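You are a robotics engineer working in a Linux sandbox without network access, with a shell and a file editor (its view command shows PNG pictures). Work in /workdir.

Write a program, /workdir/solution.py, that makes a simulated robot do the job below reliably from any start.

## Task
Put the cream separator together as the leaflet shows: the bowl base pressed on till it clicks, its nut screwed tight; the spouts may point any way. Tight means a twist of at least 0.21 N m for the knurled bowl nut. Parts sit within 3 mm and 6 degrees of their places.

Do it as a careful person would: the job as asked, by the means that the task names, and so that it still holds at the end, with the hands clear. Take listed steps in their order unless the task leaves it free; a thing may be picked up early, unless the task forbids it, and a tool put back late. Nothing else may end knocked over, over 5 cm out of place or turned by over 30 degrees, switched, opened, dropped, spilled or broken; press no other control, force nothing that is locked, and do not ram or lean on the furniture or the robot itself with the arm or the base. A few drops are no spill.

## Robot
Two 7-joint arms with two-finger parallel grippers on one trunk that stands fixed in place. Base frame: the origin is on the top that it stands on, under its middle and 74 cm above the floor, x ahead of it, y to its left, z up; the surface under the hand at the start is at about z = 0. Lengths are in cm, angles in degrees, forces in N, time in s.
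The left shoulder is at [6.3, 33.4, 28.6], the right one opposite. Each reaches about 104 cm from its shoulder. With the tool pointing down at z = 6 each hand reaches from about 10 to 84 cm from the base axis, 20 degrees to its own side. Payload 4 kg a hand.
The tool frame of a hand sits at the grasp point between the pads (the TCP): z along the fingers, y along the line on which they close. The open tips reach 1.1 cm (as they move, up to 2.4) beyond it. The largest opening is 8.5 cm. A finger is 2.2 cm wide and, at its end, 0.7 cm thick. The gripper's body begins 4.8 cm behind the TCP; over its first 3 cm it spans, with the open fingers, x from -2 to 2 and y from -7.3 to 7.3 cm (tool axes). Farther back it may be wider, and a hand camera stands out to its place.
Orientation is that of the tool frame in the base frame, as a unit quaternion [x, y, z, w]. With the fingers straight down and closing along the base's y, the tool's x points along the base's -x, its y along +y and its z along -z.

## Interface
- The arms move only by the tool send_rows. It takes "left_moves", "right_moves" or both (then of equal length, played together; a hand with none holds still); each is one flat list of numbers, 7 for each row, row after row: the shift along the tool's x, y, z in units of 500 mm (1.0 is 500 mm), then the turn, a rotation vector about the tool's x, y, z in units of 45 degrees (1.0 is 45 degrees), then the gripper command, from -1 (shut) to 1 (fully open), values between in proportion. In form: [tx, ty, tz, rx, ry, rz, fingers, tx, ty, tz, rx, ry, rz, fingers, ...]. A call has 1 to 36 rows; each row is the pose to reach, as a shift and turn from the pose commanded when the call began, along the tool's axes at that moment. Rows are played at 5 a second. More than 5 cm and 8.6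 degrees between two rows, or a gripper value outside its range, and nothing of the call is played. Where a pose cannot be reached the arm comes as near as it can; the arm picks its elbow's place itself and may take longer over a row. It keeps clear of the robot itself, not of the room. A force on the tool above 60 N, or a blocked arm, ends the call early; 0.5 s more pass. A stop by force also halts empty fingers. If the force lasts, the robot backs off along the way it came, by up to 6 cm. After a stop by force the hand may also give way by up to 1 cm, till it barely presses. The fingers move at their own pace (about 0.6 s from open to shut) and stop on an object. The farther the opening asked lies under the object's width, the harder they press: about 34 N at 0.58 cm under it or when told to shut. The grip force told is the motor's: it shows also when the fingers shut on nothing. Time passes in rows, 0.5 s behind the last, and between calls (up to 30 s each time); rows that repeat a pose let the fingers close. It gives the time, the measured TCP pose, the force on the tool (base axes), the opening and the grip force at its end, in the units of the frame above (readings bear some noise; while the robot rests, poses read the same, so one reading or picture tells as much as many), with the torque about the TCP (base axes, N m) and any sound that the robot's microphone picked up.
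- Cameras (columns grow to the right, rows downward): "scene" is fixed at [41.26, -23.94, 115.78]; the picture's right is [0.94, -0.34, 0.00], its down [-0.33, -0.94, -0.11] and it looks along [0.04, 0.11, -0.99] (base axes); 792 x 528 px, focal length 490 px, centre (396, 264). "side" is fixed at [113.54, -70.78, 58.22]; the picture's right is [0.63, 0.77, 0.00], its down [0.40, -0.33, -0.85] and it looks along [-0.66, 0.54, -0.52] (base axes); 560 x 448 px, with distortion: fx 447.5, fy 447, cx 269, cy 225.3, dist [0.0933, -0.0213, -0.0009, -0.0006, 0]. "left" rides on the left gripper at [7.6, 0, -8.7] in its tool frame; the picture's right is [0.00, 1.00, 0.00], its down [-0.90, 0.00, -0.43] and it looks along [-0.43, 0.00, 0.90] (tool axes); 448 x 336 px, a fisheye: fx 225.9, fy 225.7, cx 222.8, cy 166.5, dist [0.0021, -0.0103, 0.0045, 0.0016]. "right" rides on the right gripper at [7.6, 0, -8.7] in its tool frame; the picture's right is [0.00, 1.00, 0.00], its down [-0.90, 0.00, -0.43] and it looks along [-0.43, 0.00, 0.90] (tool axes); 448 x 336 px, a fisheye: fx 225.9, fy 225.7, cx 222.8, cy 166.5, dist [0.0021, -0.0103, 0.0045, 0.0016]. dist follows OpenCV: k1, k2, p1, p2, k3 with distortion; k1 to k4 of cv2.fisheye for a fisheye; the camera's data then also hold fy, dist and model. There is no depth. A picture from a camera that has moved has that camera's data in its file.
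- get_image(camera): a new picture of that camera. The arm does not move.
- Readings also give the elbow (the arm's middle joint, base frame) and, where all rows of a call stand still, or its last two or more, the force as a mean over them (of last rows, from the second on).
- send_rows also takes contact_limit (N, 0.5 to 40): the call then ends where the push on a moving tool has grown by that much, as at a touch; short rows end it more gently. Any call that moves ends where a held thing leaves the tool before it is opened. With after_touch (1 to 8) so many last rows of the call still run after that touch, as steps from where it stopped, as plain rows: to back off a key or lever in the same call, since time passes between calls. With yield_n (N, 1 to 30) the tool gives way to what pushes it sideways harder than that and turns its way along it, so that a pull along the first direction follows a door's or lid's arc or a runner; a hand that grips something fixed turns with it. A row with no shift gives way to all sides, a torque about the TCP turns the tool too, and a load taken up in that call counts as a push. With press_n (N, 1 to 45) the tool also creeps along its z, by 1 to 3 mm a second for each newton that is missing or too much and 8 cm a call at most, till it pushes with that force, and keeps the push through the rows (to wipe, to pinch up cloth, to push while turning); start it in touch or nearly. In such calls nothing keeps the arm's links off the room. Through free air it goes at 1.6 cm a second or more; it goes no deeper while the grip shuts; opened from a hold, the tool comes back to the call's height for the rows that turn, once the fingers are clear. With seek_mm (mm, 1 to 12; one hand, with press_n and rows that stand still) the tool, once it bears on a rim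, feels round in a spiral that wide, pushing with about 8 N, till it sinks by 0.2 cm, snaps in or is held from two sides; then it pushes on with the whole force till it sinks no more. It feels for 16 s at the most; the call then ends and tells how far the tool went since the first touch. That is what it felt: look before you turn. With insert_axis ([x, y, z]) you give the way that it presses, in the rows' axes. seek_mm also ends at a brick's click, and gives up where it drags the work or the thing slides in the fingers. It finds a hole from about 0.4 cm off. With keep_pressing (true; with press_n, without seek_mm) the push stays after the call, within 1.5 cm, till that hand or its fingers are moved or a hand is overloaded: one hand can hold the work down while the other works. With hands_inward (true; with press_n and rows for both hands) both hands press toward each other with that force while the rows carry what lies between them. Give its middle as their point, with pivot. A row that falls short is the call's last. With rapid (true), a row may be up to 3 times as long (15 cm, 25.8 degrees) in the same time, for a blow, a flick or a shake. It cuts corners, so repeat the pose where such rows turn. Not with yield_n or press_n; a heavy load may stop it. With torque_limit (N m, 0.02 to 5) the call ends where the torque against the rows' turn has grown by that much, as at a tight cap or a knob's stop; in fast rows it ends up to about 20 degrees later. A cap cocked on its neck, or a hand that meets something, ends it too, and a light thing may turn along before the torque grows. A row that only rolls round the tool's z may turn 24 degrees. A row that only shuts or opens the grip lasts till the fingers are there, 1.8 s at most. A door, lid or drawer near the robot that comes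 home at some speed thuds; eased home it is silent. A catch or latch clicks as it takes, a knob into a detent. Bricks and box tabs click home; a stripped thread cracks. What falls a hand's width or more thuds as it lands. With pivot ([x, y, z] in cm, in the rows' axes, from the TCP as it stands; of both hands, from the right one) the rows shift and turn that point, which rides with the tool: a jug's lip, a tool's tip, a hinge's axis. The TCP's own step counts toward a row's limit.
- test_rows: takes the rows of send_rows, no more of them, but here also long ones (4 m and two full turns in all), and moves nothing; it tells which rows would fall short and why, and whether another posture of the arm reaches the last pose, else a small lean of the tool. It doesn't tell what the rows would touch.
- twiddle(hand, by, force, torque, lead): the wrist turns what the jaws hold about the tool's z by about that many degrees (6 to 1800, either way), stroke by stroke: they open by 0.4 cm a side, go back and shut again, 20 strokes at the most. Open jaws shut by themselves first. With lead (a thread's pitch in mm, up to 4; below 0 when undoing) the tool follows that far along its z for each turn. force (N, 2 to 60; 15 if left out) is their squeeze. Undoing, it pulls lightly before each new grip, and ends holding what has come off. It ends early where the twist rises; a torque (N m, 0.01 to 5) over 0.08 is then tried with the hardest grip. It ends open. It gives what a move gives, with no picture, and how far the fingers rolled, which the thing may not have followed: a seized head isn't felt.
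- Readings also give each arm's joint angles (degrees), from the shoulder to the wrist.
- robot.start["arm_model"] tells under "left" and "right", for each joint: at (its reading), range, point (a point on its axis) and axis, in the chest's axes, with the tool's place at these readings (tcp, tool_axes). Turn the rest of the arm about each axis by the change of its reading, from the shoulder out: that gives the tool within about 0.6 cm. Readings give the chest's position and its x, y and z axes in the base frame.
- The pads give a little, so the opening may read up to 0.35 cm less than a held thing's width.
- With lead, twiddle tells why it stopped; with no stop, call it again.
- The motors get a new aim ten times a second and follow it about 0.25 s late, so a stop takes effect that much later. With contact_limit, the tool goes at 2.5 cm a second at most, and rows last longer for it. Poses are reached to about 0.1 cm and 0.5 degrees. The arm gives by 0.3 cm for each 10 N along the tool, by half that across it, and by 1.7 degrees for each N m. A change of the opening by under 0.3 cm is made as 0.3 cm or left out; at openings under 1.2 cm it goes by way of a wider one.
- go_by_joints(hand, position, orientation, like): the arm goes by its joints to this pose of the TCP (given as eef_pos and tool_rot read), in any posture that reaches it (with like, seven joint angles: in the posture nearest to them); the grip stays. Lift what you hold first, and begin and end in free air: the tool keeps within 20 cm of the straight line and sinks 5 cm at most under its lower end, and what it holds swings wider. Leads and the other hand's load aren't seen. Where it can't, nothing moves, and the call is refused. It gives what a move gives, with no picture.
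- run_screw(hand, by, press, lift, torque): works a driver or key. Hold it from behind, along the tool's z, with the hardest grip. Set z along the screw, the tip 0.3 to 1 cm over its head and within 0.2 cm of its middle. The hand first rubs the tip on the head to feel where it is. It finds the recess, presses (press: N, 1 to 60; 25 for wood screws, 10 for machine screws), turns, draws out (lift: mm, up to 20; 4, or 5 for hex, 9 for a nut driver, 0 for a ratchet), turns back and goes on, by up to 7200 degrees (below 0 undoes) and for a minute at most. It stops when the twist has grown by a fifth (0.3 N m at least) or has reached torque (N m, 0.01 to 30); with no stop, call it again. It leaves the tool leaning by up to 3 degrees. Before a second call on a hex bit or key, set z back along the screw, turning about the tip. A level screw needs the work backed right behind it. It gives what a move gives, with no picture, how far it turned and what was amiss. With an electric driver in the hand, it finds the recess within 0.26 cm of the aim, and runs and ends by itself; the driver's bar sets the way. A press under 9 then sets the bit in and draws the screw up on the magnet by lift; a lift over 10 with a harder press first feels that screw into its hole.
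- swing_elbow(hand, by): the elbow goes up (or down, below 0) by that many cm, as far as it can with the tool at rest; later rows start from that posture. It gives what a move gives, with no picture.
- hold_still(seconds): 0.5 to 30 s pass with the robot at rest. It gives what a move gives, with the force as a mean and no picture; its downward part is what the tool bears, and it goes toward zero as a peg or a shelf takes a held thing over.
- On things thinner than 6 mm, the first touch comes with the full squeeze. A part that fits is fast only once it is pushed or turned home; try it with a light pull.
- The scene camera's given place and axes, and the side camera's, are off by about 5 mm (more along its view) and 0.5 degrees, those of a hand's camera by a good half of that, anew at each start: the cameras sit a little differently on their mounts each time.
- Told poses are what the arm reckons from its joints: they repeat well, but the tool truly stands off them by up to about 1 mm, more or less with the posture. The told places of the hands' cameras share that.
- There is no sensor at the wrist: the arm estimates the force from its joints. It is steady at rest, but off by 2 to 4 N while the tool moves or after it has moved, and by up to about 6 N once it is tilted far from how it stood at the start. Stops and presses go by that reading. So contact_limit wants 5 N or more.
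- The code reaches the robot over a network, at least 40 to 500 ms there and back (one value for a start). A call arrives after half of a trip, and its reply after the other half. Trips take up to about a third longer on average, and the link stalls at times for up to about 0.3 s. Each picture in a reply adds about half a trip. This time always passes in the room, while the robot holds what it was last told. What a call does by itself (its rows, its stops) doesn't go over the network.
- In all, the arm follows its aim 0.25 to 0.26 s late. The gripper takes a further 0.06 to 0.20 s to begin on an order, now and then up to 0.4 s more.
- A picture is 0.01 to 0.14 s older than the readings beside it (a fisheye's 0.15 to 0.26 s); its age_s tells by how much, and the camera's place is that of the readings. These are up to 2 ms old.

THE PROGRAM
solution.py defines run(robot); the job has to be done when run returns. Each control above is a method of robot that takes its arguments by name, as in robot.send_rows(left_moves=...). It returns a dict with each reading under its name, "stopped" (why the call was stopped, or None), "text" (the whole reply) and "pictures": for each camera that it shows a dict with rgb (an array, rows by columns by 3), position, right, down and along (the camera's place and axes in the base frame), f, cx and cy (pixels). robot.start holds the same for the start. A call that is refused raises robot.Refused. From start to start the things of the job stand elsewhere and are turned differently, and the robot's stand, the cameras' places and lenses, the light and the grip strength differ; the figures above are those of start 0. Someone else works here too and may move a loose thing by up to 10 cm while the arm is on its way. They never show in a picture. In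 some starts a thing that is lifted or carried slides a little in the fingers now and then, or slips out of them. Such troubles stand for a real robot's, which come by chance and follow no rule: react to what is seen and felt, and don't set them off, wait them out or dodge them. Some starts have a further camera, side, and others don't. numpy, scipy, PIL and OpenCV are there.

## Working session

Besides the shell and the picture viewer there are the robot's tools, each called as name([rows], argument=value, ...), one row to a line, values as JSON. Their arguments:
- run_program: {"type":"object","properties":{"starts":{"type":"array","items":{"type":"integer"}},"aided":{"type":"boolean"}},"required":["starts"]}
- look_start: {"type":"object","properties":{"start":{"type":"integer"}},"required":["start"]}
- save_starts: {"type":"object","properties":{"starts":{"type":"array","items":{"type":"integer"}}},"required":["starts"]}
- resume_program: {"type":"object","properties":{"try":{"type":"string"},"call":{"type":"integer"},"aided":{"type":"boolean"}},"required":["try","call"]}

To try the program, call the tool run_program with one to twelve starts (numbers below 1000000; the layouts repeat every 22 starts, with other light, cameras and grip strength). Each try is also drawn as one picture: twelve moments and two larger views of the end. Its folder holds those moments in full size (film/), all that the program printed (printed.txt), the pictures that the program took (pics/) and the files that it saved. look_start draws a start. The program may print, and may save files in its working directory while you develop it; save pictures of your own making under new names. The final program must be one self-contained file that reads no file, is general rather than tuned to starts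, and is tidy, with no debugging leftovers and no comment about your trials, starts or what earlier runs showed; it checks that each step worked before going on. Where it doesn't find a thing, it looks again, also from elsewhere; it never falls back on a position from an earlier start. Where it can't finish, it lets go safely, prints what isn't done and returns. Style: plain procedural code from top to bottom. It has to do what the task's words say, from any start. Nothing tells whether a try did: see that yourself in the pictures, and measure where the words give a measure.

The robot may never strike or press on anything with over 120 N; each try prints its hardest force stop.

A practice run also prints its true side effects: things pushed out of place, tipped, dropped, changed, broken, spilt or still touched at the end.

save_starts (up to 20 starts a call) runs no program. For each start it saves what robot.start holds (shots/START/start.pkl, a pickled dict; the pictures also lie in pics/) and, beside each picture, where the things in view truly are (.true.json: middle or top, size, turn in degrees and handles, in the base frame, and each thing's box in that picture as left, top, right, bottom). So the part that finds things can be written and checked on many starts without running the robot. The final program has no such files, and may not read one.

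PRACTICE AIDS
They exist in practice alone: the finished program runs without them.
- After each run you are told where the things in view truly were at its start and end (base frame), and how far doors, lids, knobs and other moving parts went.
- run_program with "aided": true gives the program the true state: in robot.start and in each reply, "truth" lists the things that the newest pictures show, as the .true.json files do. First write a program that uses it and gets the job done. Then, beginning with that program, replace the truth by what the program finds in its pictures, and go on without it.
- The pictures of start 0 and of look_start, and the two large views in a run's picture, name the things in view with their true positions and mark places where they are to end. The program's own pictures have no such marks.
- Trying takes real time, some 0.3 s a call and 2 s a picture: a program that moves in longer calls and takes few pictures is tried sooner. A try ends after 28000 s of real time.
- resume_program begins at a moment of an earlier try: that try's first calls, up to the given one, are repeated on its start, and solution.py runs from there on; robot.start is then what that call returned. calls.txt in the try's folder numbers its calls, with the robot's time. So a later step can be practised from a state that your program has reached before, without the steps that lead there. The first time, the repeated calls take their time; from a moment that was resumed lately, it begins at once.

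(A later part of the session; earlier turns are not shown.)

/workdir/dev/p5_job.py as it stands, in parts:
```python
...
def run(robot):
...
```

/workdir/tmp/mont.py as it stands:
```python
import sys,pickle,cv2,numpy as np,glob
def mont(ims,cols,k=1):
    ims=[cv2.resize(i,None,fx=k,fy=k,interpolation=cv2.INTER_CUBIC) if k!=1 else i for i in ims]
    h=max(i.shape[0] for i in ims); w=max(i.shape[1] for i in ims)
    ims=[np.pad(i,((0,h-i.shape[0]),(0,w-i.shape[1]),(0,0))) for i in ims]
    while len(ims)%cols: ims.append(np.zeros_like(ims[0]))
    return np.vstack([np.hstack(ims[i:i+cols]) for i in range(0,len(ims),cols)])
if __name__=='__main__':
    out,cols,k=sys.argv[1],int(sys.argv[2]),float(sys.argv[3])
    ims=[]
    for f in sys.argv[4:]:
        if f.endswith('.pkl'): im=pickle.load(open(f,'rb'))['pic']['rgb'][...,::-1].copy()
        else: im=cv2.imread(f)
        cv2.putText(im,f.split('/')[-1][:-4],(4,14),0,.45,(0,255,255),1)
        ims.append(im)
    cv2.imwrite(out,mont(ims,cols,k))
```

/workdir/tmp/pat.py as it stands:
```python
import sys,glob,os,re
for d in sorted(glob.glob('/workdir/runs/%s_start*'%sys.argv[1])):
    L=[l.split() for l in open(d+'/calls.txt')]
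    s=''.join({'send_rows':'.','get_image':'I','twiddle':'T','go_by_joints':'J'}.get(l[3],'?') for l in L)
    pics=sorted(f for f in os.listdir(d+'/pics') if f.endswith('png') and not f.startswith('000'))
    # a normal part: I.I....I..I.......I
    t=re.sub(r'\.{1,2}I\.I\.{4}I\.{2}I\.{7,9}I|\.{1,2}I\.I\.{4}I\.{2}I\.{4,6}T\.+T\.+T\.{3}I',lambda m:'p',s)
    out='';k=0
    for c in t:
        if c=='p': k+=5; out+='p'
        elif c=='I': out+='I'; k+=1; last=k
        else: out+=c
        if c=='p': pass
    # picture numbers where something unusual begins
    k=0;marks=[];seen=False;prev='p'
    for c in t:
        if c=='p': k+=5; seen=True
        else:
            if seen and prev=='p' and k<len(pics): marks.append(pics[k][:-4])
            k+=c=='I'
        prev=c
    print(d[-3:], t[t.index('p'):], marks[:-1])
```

run_program(starts=[220,221,222,223,224,225,226,227,228,229])

```text
start 220: the program ran to its end; ended at 878 s after 443 calls; force stops 0; side effects: none; picture: runs/040_start220/film.png
truly, at the start (base frame, cm): bowl distributor middle [55.2, -34.8, 3.0], turned 139.0 degrees; bowl disc middle [79.2, -30.7, 3.5], turned 135.0 degrees; bowl disc middle [73.9, -25.4, 3.5], turned 135.0 degrees; bowl disc middle [68.6, -20.1, 3.5], turned 135.0 degrees; bowl disc middle [63.3, -14.8, 3.5], turned 135.0 degrees; bowl disc middle [73.9, -36.1, 3.5], turned 135.0 degrees; bowl disc middle [68.6, -30.8, 3.5], turned 135.0 degrees; bowl disc middle [63.3, -25.5, 3.5], turned 135.0 degrees; necked disc middle [61.1, -40.5, 1.7], turned 148.0 degrees; bowl hood middle [72.5, -48.3, 3.9], turned 142.0 degrees; skim milk spout middle [44.8, 4.3, 3.7], turned -51.0 degrees; cream spout middle [26.9, 21.4, 2.4], turned -48.0 degrees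; float chamber middle [25.1, -5.0, 1.7], turned 129.0 degrees; milk float middle [55.6, -10.7, 1.2], turned 139.0 degrees; milk tank middle [13.6, 9.5, 3.6], turned 146.0 degrees; tap plug middle [57.9, -20.2, 5.1], turned 135.0 degrees
truly, at the end (base frame, cm): bowl distributor middle [43.1, -13.4, 10.7], turned 171.0 degrees; bowl disc middle [43.1, -13.4, 11.8], turned 164.0 degrees; bowl disc middle [43.1, -13.4, 10.8], turned 168.0 degrees; bowl disc middle [43.1, -13.4, 9.8], turned 160.0 degrees; bowl disc middle [43.1, -13.4, 8.8], turned 76.0 degrees; bowl disc middle [43.1, -13.4, 11.3], turned 151.0 degrees; bowl disc middle [43.1, -13.4, 10.3], turned 167.0 degrees; bowl disc middle [43.1, -13.4, 9.3], turned 76.0 degrees; necked disc middle [43.2, -13.4, 13.0], turned -177.0 degrees; bowl hood middle [43.1, -13.5, 11.6], turned -177.0 degrees; skim milk spout middle [43.6, -16.5, 9.3], turned -81.0 degrees; cream spout middle [42.3, -16.6, 14.8], turned -106.0 degrees; float chamber middle [43.1, -13.5, 18.3], turned 116.0 degrees; milk float middle [43.0, -13.4, 18.7], turned 142.0 degrees; milk tank middle [43.0, -13.5, 23.0], turned 166.0 degrees; tap plug middle [43.1, -13.5, 24.1], turned 149.0 degrees
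The separator is put together.

start 221: the program ran to its end; ended at 912 s after 438 calls; force stops 0; side effects: none; picture: runs/040_start221/film.png
truly, at the start (base frame, cm): bowl distributor middle [38.4, -14.0, 3.0], turned 84.0 degrees; bowl disc middle [54.3, -27.8, 3.5], turned 90.0 degrees; bowl disc middle [54.3, -20.3, 3.5], turned 90.0 degrees; bowl disc middle [54.3, -12.8, 3.5], turned 90.0 degrees; bowl disc middle [54.3, -5.3, 3.5], turned 90.0 degrees; bowl disc middle [46.7, -27.8, 3.5], turned 90.0 degrees; bowl disc middle [46.7, -20.3, 3.5], turned 90.0 degrees; bowl disc middle [46.7, -12.8, 3.5], turned 90.0 degrees; necked disc middle [34.8, -25.3, 1.7], turned 69.0 degrees; bowl hood middle [28.7, -35.3, 3.9], turned 114.0 degrees; skim milk spout middle [54.9, 18.4, 3.7], turned -103.0 degrees; cream spout middle [51.5, 47.0, 2.4], turned -94.0 degrees; float chamber middle [34.4, 26.7, 1.7], turned 60.0 degrees; milk float middle [51.2, 4.0, 1.2], turned 90.0 degrees; milk tank middle [29.2, 46.1, 3.6], turned 95.0 degrees; tap plug middle [46.7, -5.3, 5.1], turned 90.0 degrees
truly, at the end (base frame, cm): bowl distributor middle [41.0, 10.0, 10.7], turned 106.0 degrees; bowl disc middle [41.0, 10.0, 11.8], turned 101.0 degrees; bowl disc middle [41.0, 10.0, 10.8], turned 96.0 degrees; bowl disc middle [41.0, 10.0, 9.8], turned 89.0 degrees; bowl disc middle [41.0, 10.0, 8.8], turned 97.0 degrees; bowl disc middle [41.0, 10.0, 11.3], turned 99.0 degrees; bowl disc middle [41.0, 10.0, 10.3], turned 96.0 degrees; bowl disc middle [41.0, 10.0, 9.3], turned 94.0 degrees; necked disc middle [41.1, 10.0, 13.0], turned 102.0 degrees; bowl hood middle [41.0, 10.0, 11.6], turned 169.0 degrees; skim milk spout middle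 [39.4, 7.4, 9.3], turned -122.0 degrees; cream spout middle [38.5, 8.3, 14.8], turned -147.0 degrees; float chamber middle [41.1, 10.0, 18.3], turned 40.0 degrees; milk float middle [41.1, 10.0, 18.7], turned 74.0 degrees; milk tank middle [41.0, 10.0, 23.0], turned 33.0 degrees; tap plug middle [41.0, 10.0, 24.1], turned 99.0 degrees
The separator is put together.

start 222: the program ran to its end; ended at 1118 s after 469 calls; force stops 0; side effects: none; picture: runs/040_start222/film.png
truly, at the start (base frame, cm): bowl distributor middle [30.3, -44.8, 3.0], turned 89.0 degrees; bowl disc middle [49.3, -62.8, 3.5], turned 90.0 degrees; bowl disc middle [49.3, -55.3, 3.5], turned 90.0 degrees; bowl disc middle [49.3, -47.8, 3.5], turned 90.0 degrees; bowl disc middle [49.3, -40.3, 3.5], turned 90.0 degrees; bowl disc middle [41.7, -62.8, 3.5], turned 90.0 degrees; bowl disc middle [41.7, -55.3, 3.5], turned 90.0 degrees; bowl disc middle [41.7, -47.8, 3.5], turned 90.0 degrees; necked disc middle [29.0, -57.0, 1.7], turned 95.0 degrees; bowl hood middle [32.7, -66.0, 3.9], turned 93.0 degrees; skim milk spout middle [49.6, -13.6, 3.7], turned -103.0 degrees; cream spout middle [45.4, 7.6, 2.4], turned -94.0 degrees; float chamber middle [26.3, -12.0, 1.7], turned 106.0 degrees; milk float middle [45.4, -32.5, 1.2], turned 90.0 degrees; milk tank middle [23.0, 12.0, 3.6], turned 83.0 degrees; tap plug middle [41.7, -40.3, 5.1], turned 90.0 degrees
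truly, at the end (base frame, cm): bowl distributor middle [36.0, -25.0, 10.7], turned 147.0 degrees; bowl disc middle [36.0, -25.0, 11.8], turned 141.0 degrees; bowl disc middle [36.0, -25.0, 10.8], turned 148.0 degrees; bowl disc middle [36.0, -25.0, 9.8], turned 148.0 degrees; bowl disc middle [36.1, -25.0, 8.8], turned 156.0 degrees; bowl disc middle [36.0, -25.0, 11.3], turned 149.0 degrees; bowl disc middle [36.0, -25.0, 10.3], turned -68.0 degrees; bowl disc middle [36.1, -25.0, 9.3], turned 147.0 degrees; necked disc middle [36.0, -25.0, 13.0], turned 159.0 degrees; bowl hood middle [36.0, -25.0, 11.6], turned 160.0 degrees; skim milk spout middle [34.3, -27.6, 9.3], turned -124.0 degrees; cream spout middle [34.2, -27.5, 14.8], turned -126.0 degrees; float chamber middle [36.0, -24.9, 18.3], turned 58.0 degrees; milk float middle [36.0, -25.0, 18.7], turned 164.0 degrees; milk tank middle [36.0, -25.0, 23.0], turned 38.0 degrees; tap plug middle [35.9, -25.0, 24.1], turned 117.0 degrees
The separator is put together.

start 223: the program ran to its end; ended at 904 s after 441 calls; force stops 0; side effects: none; picture: runs/040_start223/film.png
truly, at the start (base frame, cm): bowl distributor middle [37.1, -4.6, 3.0], turned 80.0 degrees; bowl disc middle [54.3, -17.8, 3.5], turned 90.0 degrees; bowl disc middle [54.3, -10.3, 3.5], turned 90.0 degrees; bowl disc middle [54.3, -2.8, 3.5], turned 90.0 degrees; bowl disc middle [54.3, 4.7, 3.5], turned 90.0 degrees; bowl disc middle [46.7, -17.8, 3.5], turned 90.0 degrees; bowl disc middle [46.7, -10.3, 3.5], turned 90.0 degrees; bowl disc middle [46.7, -2.8, 3.5], turned 90.0 degrees; necked disc middle [33.7, -12.7, 1.7], turned 93.0 degrees; bowl hood middle [32.1, -25.7, 3.9], turned 58.0 degrees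; skim milk spout middle [52.9, 31.0, 3.7], turned -102.0 degrees; cream spout middle [46.4, 56.4, 2.4], turned -67.0 degrees; float chamber middle [31.8, 35.8, 1.7], turned 58.0 degrees; milk float middle [50.8, 13.4, 1.2], turned 83.0 degrees; milk tank middle [26.7, 55.2, 3.6], turned 94.0 degrees; tap plug middle [46.7, 4.7, 5.1], turned 90.0 degrees
truly, at the end (base frame, cm): bowl distributor middle [41.1, 20.0, 10.7], turned 109.0 degrees; bowl disc middle [41.1, 20.0, 11.8], turned 113.0 degrees; bowl disc middle [41.1, 20.0, 10.8], turned 118.0 degrees; bowl disc middle [41.0, 20.0, 9.8], turned 115.0 degrees; bowl disc middle [41.0, 20.0, 8.8], turned 114.0 degrees; bowl disc middle [41.1, 20.0, 11.3], turned 114.0 degrees; bowl disc middle [41.0, 20.0, 10.3], turned 115.0 degrees; bowl disc middle [41.0, 20.0, 9.3], turned 110.0 degrees; necked disc middle [41.0, 20.0, 13.0], turned 119.0 degrees; bowl hood middle [40.9, 20.0, 11.6], turned 97.0 degrees; skim milk spout middle [39.0, 17.7, 9.3], turned -131.0 degrees; cream spout middle [39.5, 17.4, 14.8], turned -120.0 degrees; float chamber middle [41.1, 20.0, 18.3], turned 31.0 degrees; milk float middle [41.1, 20.0, 18.7], turned 86.0 degrees; milk tank middle [41.1, 20.0, 23.0], turned 27.0 degrees; tap plug middle [41.0, 20.0, 24.1], turned 104.0 degrees
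The separator is put together.

start 224: the program ran to its end; ended at 895 s after 437 calls; force stops 0; side effects: none; picture: runs/040_start224/film.png
truly, at the start (base frame, cm): bowl distributor middle [55.5, -35.7, 3.0], turned 123.0 degrees; bowl disc middle [79.2, -30.7, 3.5], turned 135.0 degrees; bowl disc middle [73.9, -25.4, 3.5], turned 135.0 degrees; bowl disc middle [68.6, -20.1, 3.5], turned 135.0 degrees; bowl disc middle [63.3, -14.8, 3.5], turned 135.0 degrees; bowl disc middle [73.9, -36.1, 3.5], turned 135.0 degrees; bowl disc middle [68.6, -30.8, 3.5], turned 135.0 degrees; bowl disc middle [63.3, -25.5, 3.5], turned 135.0 degrees; necked disc middle [62.0, -41.1, 1.7], turned 159.0 degrees; bowl hood middle [76.9, -46.5, 3.9], turned 113.0 degrees; skim milk spout middle [44.9, 2.8, 3.7], turned -45.0 degrees; cream spout middle [30.8, 16.5, 2.4], turned -45.0 degrees; float chamber middle [26.2, -3.8, 1.7], turned 132.0 degrees; milk float middle [53.6, -9.0, 1.2], turned 135.0 degrees; milk tank middle [13.2, 10.4, 3.6], turned 137.0 degrees; tap plug middle [57.9, -20.2, 5.1], turned 135.0 degrees
truly, at the end (base frame, cm): bowl distributor middle [43.1, -13.5, 10.7], turned 154.0 degrees; bowl disc middle [43.0, -13.4, 11.8], turned 164.0 degrees; bowl disc middle [43.1, -13.4, 10.8], turned 160.0 degrees; bowl disc middle [43.1, -13.4, 9.8], turned 161.0 degrees; bowl disc middle [43.1, -13.4, 8.8], turned 74.0 degrees; bowl disc middle [43.1, -13.4, 11.3], turned 164.0 degrees; bowl disc middle [43.1, -13.4, 10.3], turned 168.0 degrees; bowl disc middle [43.1, -13.4, 9.3], turned 158.0 degrees; necked disc middle [43.0, -13.4, 13.0], turned -165.0 degrees; bowl hood middle [43.1, -13.4, 11.6], turned 152.0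 degrees; skim milk spout middle [43.5, -16.6, 9.3], turned -83.0 degrees; cream spout middle [42.0, -16.3, 14.8], turned -113.0 degrees; float chamber middle [43.2, -13.4, 18.3], turned 120.0 degrees; milk float middle [43.1, -13.3, 18.7], turned 151.0 degrees; milk tank middle [43.2, -13.4, 23.0], turned 157.0 degrees; tap plug middle [43.1, -13.4, 24.1], turned 149.0 degrees
The separator is put together.

start 225: the program ran to its end; ended at 930 s after 435 calls; force stops 0; side effects: none; picture: runs/040_start225/film.png
truly, at the start (base frame, cm): bowl distributor middle [30.8, -55.3, 3.0], turned 100.0 degrees; bowl disc middle [54.3, -67.8, 3.5], turned 90.0 degrees; bowl disc middle [54.3, -60.3, 3.5], turned 90.0 degrees; bowl disc middle [54.3, -52.8, 3.5], turned 90.0 degrees; bowl disc middle [54.3, -45.3, 3.5], turned 90.0 degrees; bowl disc middle [46.7, -67.8, 3.5], turned 90.0 degrees; bowl disc middle [46.7, -60.3, 3.5], turned 90.0 degrees; bowl disc middle [46.7, -52.8, 3.5], turned 90.0 degrees; necked disc middle [32.6, -63.2, 1.7], turned 91.0 degrees; bowl hood middle [35.4, -74.5, 3.9], turned 62.0 degrees; skim milk spout middle [53.2, -17.3, 3.7], turned -98.0 degrees; cream spout middle [55.3, 3.8, 2.4], turned -84.0 degrees; float chamber middle [23.1, -23.9, 1.7], turned 70.0 degrees; milk float middle [52.1, -35.2, 1.2], turned 93.0 degrees; milk tank middle [31.1, 4.3, 3.6], turned 99.0 degrees; tap plug middle [46.7, -45.3, 5.1], turned 90.0 degrees
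truly, at the end (base frame, cm): bowl distributor middle [41.0, -30.0, 10.7], turned 147.0 degrees; bowl disc middle [41.0, -30.0, 11.8], turned 135.0 degrees; bowl disc middle [41.0, -30.0, 10.8], turned 142.0 degrees; bowl disc middle [41.0, -30.0, 9.8], turned 143.0 degrees; bowl disc middle [41.0, -30.0, 8.8], turned 49.0 degrees; bowl disc middle [41.0, -30.0, 11.3], turned 141.0 degrees; bowl disc middle [41.0, -30.0, 10.3], turned 143.0 degrees; bowl disc middle [41.0, -30.0, 9.3], turned 139.0 degrees; necked disc middle [41.0, -30.1, 13.0], turned 150.0 degrees; bowl hood middle [41.0, -30.0, 11.6], turned 122.0 degrees; skim milk spout middle [39.2, -32.6, 9.3], turned -125.0 degrees; cream spout middle [39.1, -32.5, 14.8], turned -128.0 degrees; float chamber middle [41.0, -30.0, 18.3], turned -28.0 degrees; milk float middle [41.1, -30.0, 18.7], turned 101.0 degrees; milk tank middle [41.0, -30.1, 23.0], turned 43.0 degrees; tap plug middle [41.0, -30.1, 24.1], turned 111.0 degrees
The separator is put together.

start 226: the program ran to its end; ended at 1013 s after 435 calls; force stops 0; side effects: none; picture: runs/040_start226/film.png
truly, at the start (base frame, cm): bowl distributor middle [30.2, -49.6, 3.0], turned 78.0 degrees; bowl disc middle [49.3, -62.8, 3.5], turned 90.0 degrees; bowl disc middle [49.3, -55.3, 3.5], turned 90.0 degrees; bowl disc middle [49.3, -47.8, 3.5], turned 90.0 degrees; bowl disc middle [49.3, -40.3, 3.5], turned 90.0 degrees; bowl disc middle [41.7, -62.8, 3.5], turned 90.0 degrees; bowl disc middle [41.7, -55.3, 3.5], turned 90.0 degrees; bowl disc middle [41.7, -47.8, 3.5], turned 90.0 degrees; necked disc middle [32.4, -59.2, 1.7], turned 99.0 degrees; bowl hood middle [29.3, -67.9, 3.9], turned 96.0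 degrees; skim milk spout middle [48.9, -13.3, 3.7], turned -104.0 degrees; cream spout middle [47.9, 11.0, 2.4], turned -86.0 degrees; float chamber middle [22.9, -13.9, 1.7], turned 116.0 degrees; milk float middle [47.1, -30.7, 1.2], turned 82.0 degrees; milk tank middle [30.7, 12.0, 3.6], turned 91.0 degrees; tap plug middle [41.7, -40.3, 5.1], turned 90.0 degrees
truly, at the end (base frame, cm): bowl distributor middle [36.0, -25.0, 10.7], turned 124.0 degrees; bowl disc middle [36.1, -25.0, 11.8], turned 141.0 degrees; bowl disc middle [36.1, -25.0, 10.8], turned 160.0 degrees; bowl disc middle [36.1, -25.0, 9.8], turned 147.0 degrees; bowl disc middle [36.1, -25.0, 8.8], turned 61.0 degrees; bowl disc middle [36.1, -25.0, 11.3], turned 150.0 degrees; bowl disc middle [36.1, -25.0, 10.3], turned 147.0 degrees; bowl disc middle [36.1, -25.0, 9.3], turned 151.0 degrees; necked disc middle [36.0, -25.0, 13.0], turned 174.0 degrees; bowl hood middle [36.0, -25.0, 11.6], turned 168.0 degrees; skim milk spout middle [34.1, -27.5, 9.3], turned -126.0 degrees; cream spout middle [34.1, -27.4, 14.8], turned -128.0 degrees; float chamber middle [36.0, -24.9, 18.3], turned 83.0 degrees; milk float middle [36.0, -25.0, 18.7], turned 94.0 degrees; milk tank middle [36.0, -25.1, 23.0], turned 38.0 degrees; tap plug middle [36.0, -25.1, 24.1], turned 131.0 degrees
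The separator is put together.

start 227: the program ran to its end; ended at 919 s after 433 calls; force stops 0; side effects: none; picture: runs/040_start227/film.png
truly, at the start (base frame, cm): bowl distributor middle [33.3, -53.2, 3.0], turned 93.0 degrees; bowl disc middle [54.3, -67.7, 3.5], turned 90.0 degrees; bowl disc middle [54.3, -60.2, 3.5], turned 90.0 degrees; bowl disc middle [54.3, -52.7, 3.5], turned 90.0 degrees; bowl disc middle [54.3, -45.2, 3.5], turned 90.0 degrees; bowl disc middle [46.7, -67.7, 3.5], turned 90.0 degrees; bowl disc middle [46.7, -60.2, 3.5], turned 90.0 degrees; bowl disc middle [46.7, -52.7, 3.5], turned 90.0 degrees; necked disc middle [33.2, -64.2, 1.7], turned 77.0 degrees; bowl hood middle [37.3, -73.6, 3.9], turned 111.0 degrees; skim milk spout middle [54.5, -18.0, 3.7], turned -94.0 degrees; cream spout middle [53.4, 7.5, 2.4], turned -89.0 degrees; float chamber middle [34.6, -11.4, 1.7], turned 84.0 degrees; milk float middle [52.3, -36.2, 1.2], turned 70.0 degrees; milk tank middle [34.9, 8.1, 3.6], turned 112.0 degrees; tap plug middle [46.7, -45.2, 5.1], turned 90.0 degrees
truly, at the end (base frame, cm): bowl distributor middle [41.0, -30.0, 10.7], turned 134.0 degrees; bowl disc middle [41.0, -30.0, 11.8], turned 133.0 degrees; bowl disc middle [41.0, -30.0, 10.8], turned 141.0 degrees; bowl disc middle [41.0, -30.0, 9.8], turned 142.0 degrees; bowl disc middle [41.0, -30.0, 8.8], turned 141.0 degrees; bowl disc middle [41.0, -30.0, 11.3], turned 139.0 degrees; bowl disc middle [41.0, -30.0, 10.3], turned 139.0 degrees; bowl disc middle [41.0, -30.0, 9.3], turned 141.0 degrees; necked disc middle [41.0, -30.0, 13.0], turned 133.0 degrees; bowl hood middle [41.0, -30.0, 11.6], turned 169.0 degrees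; skim milk spout middle [39.1, -32.4, 9.3], turned -128.0 degrees; cream spout middle [39.2, -32.5, 14.8], turned -127.0 degrees; float chamber middle [41.0, -30.0, 18.3], turned 36.0 degrees; milk float middle [41.1, -30.1, 18.7], turned 79.0 degrees; milk tank middle [41.1, -30.0, 23.0], turned 63.0 degrees; tap plug middle [41.0, -30.0, 24.1], turned 112.0 degrees
The separator is put together.

start 228: the program ran to its end; ended at 902 s after 432 calls; force stops 0; side effects: none; picture: runs/040_start228/film.png
truly, at the start (base frame, cm): bowl distributor middle [32.0, -54.7, 3.0], turned 87.0 degrees; bowl disc middle [54.3, -67.8, 3.5], turned 90.0 degrees; bowl disc middle [54.3, -60.3, 3.5], turned 90.0 degrees; bowl disc middle [54.3, -52.8, 3.5], turned 90.0 degrees; bowl disc middle [54.3, -45.3, 3.5], turned 90.0 degrees; bowl disc middle [46.7, -67.8, 3.5], turned 90.0 degrees; bowl disc middle [46.7, -60.3, 3.5], turned 90.0 degrees; bowl disc middle [46.7, -52.8, 3.5], turned 90.0 degrees; necked disc middle [36.5, -62.6, 1.7], turned 73.0 degrees; bowl hood middle [34.8, -72.6, 3.9], turned 58.0 degrees; skim milk spout middle [53.3, -18.5, 3.7], turned -91.0 degrees; cream spout middle [50.6, 9.0, 2.4], turned -93.0 degrees; float chamber middle [31.8, -18.3, 1.7], turned 118.0 degrees; milk float middle [51.7, -37.1, 1.2], turned 87.0 degrees; milk tank middle [30.1, 8.2, 3.6], turned 78.0 degrees; tap plug middle [46.7, -45.3, 5.1], turned 90.0 degrees
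truly, at the end (base frame, cm): bowl distributor middle [41.0, -30.0, 10.7], turned 132.0 degrees; bowl disc middle [41.1, -30.0, 11.8], turned 134.0 degrees; bowl disc middle [41.0, -30.0, 10.8], turned 155.0 degrees; bowl disc middle [41.0, -30.0, 9.8], turned 142.0 degrees; bowl disc middle [41.0, -30.0, 8.8], turned 53.0 degrees; bowl disc middle [41.0, -30.0, 11.3], turned 136.0 degrees; bowl disc middle [41.0, -30.0, 10.3], turned 51.0 degrees; bowl disc middle [41.0, -30.0, 9.3], turned 142.0 degrees; necked disc middle [41.1, -30.0, 13.0], turned 122.0 degrees; bowl hood middle [41.1, -30.0, 11.6], turned 116.0 degrees; skim milk spout middle [39.2, -32.5, 9.3], turned -125.0 degrees; cream spout middle [38.9, -32.2, 14.8], turned -132.0 degrees; float chamber middle [41.0, -30.0, 18.3], turned 78.0 degrees; milk float middle [41.0, -30.0, 18.7], turned 97.0 degrees; milk tank middle [41.0, -30.0, 23.0], turned 28.0 degrees; tap plug middle [41.0, -30.1, 24.1], turned 111.0 degrees
The separator is put together.

start 229: the program ran to its end; ended at 1011 s after 451 calls; force stops 0; side effects: none; picture: runs/040_start229/film.png
truly, at the start (base frame, cm): bowl distributor middle [37.5, -35.2, 3.0], turned 101.0 degrees; bowl disc middle [79.2, -30.7, 3.5], turned 135.0 degrees; bowl disc middle [73.9, -25.4, 3.5], turned 135.0 degrees; bowl disc middle [68.6, -20.1, 3.5], turned 135.0 degrees; bowl disc middle [63.3, -14.8, 3.5], turned 135.0 degrees; bowl disc middle [73.9, -36.1, 3.5], turned 135.0 degrees; bowl disc middle [68.6, -30.8, 3.5], turned 135.0 degrees; bowl disc middle [63.3, -25.5, 3.5], turned 135.0 degrees; necked disc middle [45.5, -45.1, 1.7], turned 165.0 degrees; bowl hood middle [70.1, -48.6, 3.9], turned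 146.0 degrees; skim milk spout middle [44.0, 3.9, 3.7], turned -43.0 degrees; cream spout middle [31.4, 18.9, 2.4], turned -45.0 degrees; float chamber middle [29.2, -4.1, 1.7], turned 124.0 degrees; milk float middle [53.6, -8.8, 1.2], turned 148.0 degrees; milk tank middle [15.3, 7.4, 3.6], turned 128.0 degrees; tap plug middle [58.0, -20.2, 5.1], turned 135.0 degrees
truly, at the end (base frame, cm): bowl distributor middle [43.2, -13.4, 10.7], turned 133.0 degrees; bowl disc middle [43.3, -13.4, 11.8], turned 166.0 degrees; bowl disc middle [43.2, -13.4, 10.8], turned 168.0 degrees; bowl disc middle [43.2, -13.4, 9.8], turned 159.0 degrees; bowl disc middle [43.2, -13.4, 8.8], turned 168.0 degrees; bowl disc middle [43.2, -13.4, 11.3], turned 161.0 degrees; bowl disc middle [43.2, -13.4, 10.3], turned 165.0 degrees; bowl disc middle [43.2, -13.4, 9.3], turned 159.0 degrees; necked disc middle [43.3, -13.4, 13.0], turned -150.0 degrees; bowl hood middle [43.2, -13.5, 11.6], turned -179.0 degrees; skim milk spout middle [43.6, -16.5, 9.3], turned -83.0 degrees; cream spout middle [41.9, -16.2, 14.8], turned -113.0 degrees; float chamber middle [43.3, -13.4, 18.3], turned 56.0 degrees; milk float middle [43.4, -13.5, 18.7], turned 164.0 degrees; milk tank middle [43.3, -13.4, 23.0], turned 80.0 degrees; tap plug middle [43.3, -13.4, 24.1], turned 149.0 degrees
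The separator is put together.
```

```bash
cd /workdir && python3 tmp/pat.py 040; grep -n "NUT_TORQUE =" solution.py; cmp solution.py old/final_v4.py && echo same
```

```text
220 ppppppppppppppppp.I.I.Ip.I.I.I. ['454_left']
221 pppppppppppppppppp.I.I.I. []
222 p.Ipppp.I.I....I...I.I.I.I.I....I...I........I..I........Ippp.Jppppppppp.I.I.I. ['082_right', '181_right', '308_right']
223 pppppppppppppppp.I.I.I. []
224 ppppppppppppppppp.I.I.I. []
225 pppppppppppppppppp.I.I.I. []
226 ppppppppppppppppp.I.I.I. []
227 pppppppppppppppppp.I.I.I. []
228 pppppppppppppppppp.I.I.I. []
229 ppppppppp.I.I....I...I.I.Ippppppppp.I.I.I. ['270_right']
157:THREAD_PITCH, NUT_TORQUE = .2, .3
same
```

View /workdir/runs/040_start222/film.png

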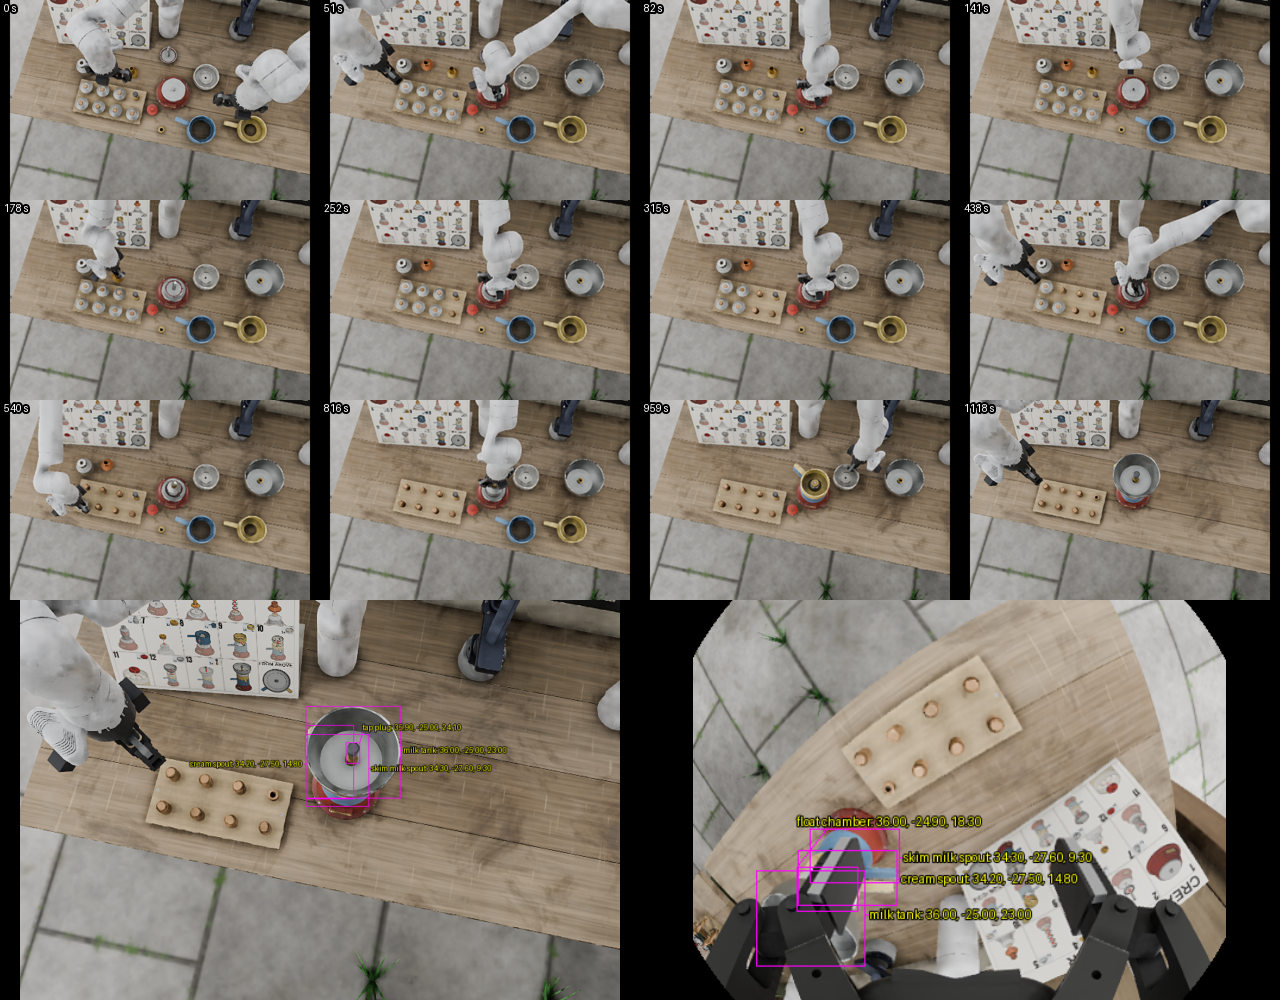

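```bash
cd /workdir && sed "s/t\[t.index('p'):\]/t/" tmp/pat.py > tmp/pat2.py && python3 tmp/pat2.py 040; python3 - <<'E'
import os,subprocess
def seq(s,first,n):
    d='/workdir/runs/040_start%d/pics/'%s
    L=sorted(f for f in os.listdir(d) if f.endswith('png'))
    i=L.index(first+'.png'); return [d+f for f in L[i:i+n]]
fs=seq(222,'181_right',16)[2:14]+seq(229,'270_right',10)[2:10]
subprocess.run(['python3','tmp/mont.py','tmp/m3.png','4','0.72']+fs)
E
```

```text
220 ...I.I.I.I.I.I.I..I.I.I.I.I.I.I.I.I.I.I.Ippppppppppppppppp.I.I.Ip.I.I.I. ['454_left']
221 ....I.I.I.I.I.I.I..I.I.I.I.I.I.I.I.I..I.I.Ipppppppppppppppppp.I.I.I. []
222 ...I.I.I.I.I.I.I..I.I.I.I.I.I.I.I.I.I.I.Ip.Ipppp.I.I....I...I.I.I.I.I....I...I........I..I........Ippp.Jppppppppp.I.I.I. ['082_right', '181_right', '308_right']
223 ....I.I.I.I.I.I.I..I.I.I.I.I.I.I.I.I..I.I.I.I.I....I..I..........I.I.I....I..I...........Ipppppppppppppppp.I.I.I. []
224 ...I.I.I.I.I.I.I..I.I.I.I.I.I.I.I.I.I.I.I.I.I....I..I..........Ippppppppppppppppp.I.I.I. []
225 ...I.I.I.I.I.I.I..I.I.I.I.I.I.I.I.I.I.I.Ipppppppppppppppppp.I.I.I. []
226 ...I.I.I.I.I.I.I..I.I.I.I.I.I.I.I.I.I.I.I.I.I....I..I..........Ippppppppppppppppp.I.I.I. []
227 ...I.I.I.I.I.I.I..I.I.I.I.I.I.I.I.I.I.I.Ipppppppppppppppppp.I.I.I. []
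228 ...I.I.I.I.I.I.I..I.I.I.I.I.I.I.I.I.I.I.Ipppppppppppppppppp.I.I.I. []
229 ...I.I.I.I.I.I.I..I.I.I.I.I.I.I.I.I.I.I.Ippppppppp.I.I....I...I.I.Ippppppppp.I.I.I. ['270_right']
```

View /workdir/tmp/m3.png

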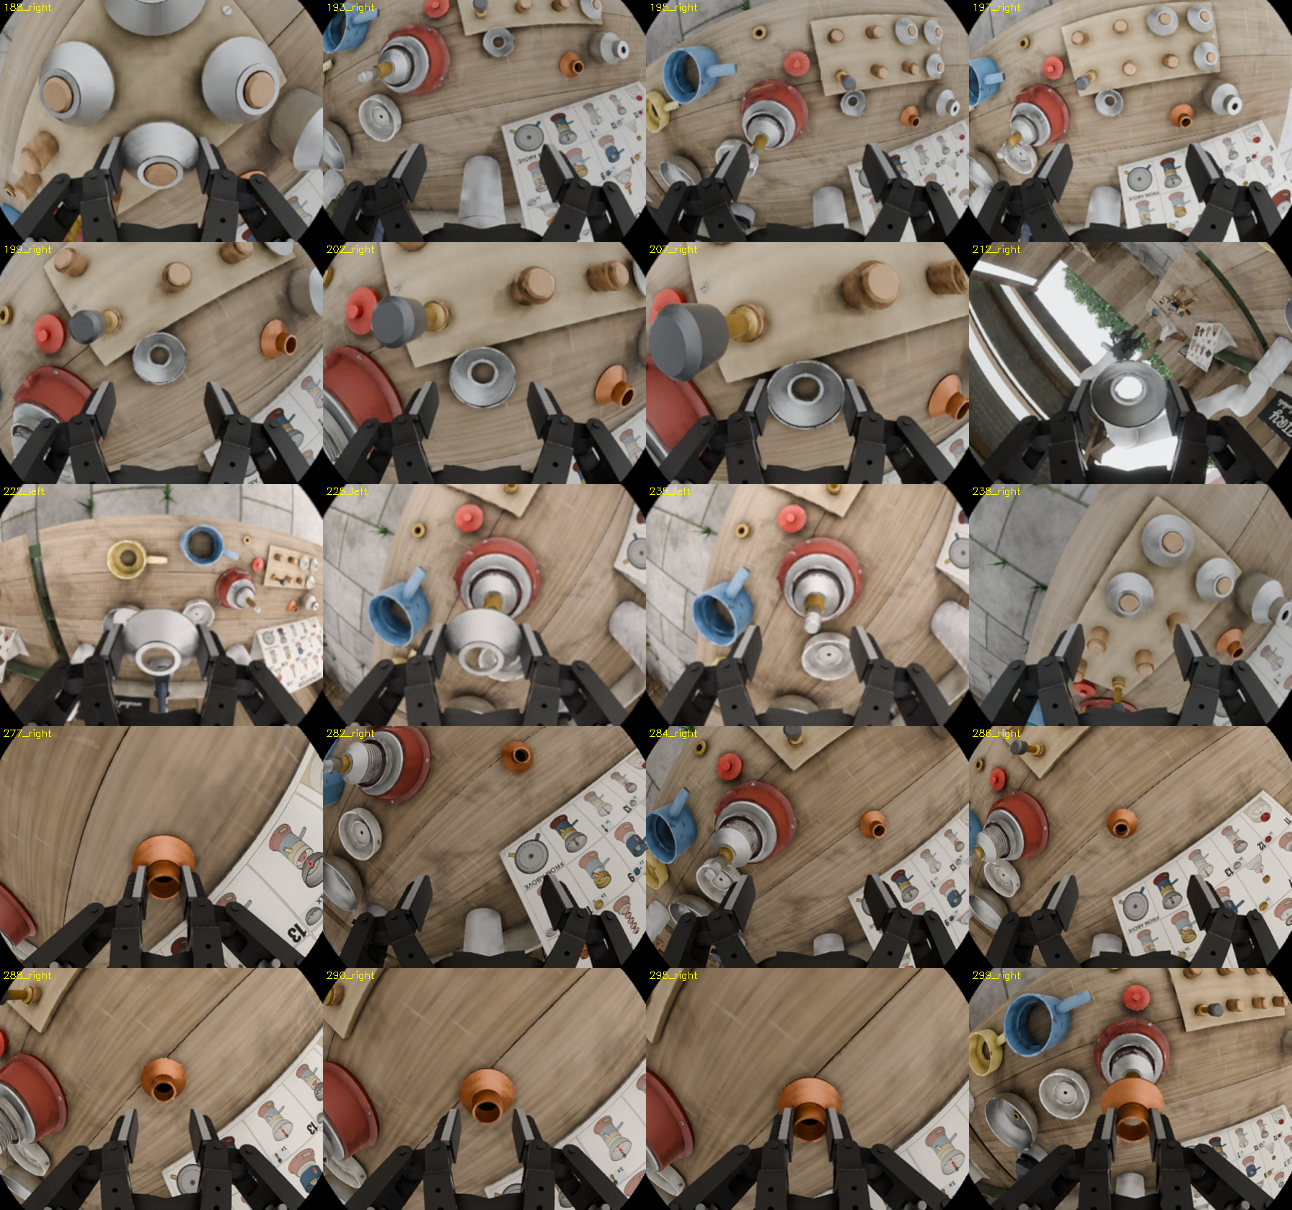

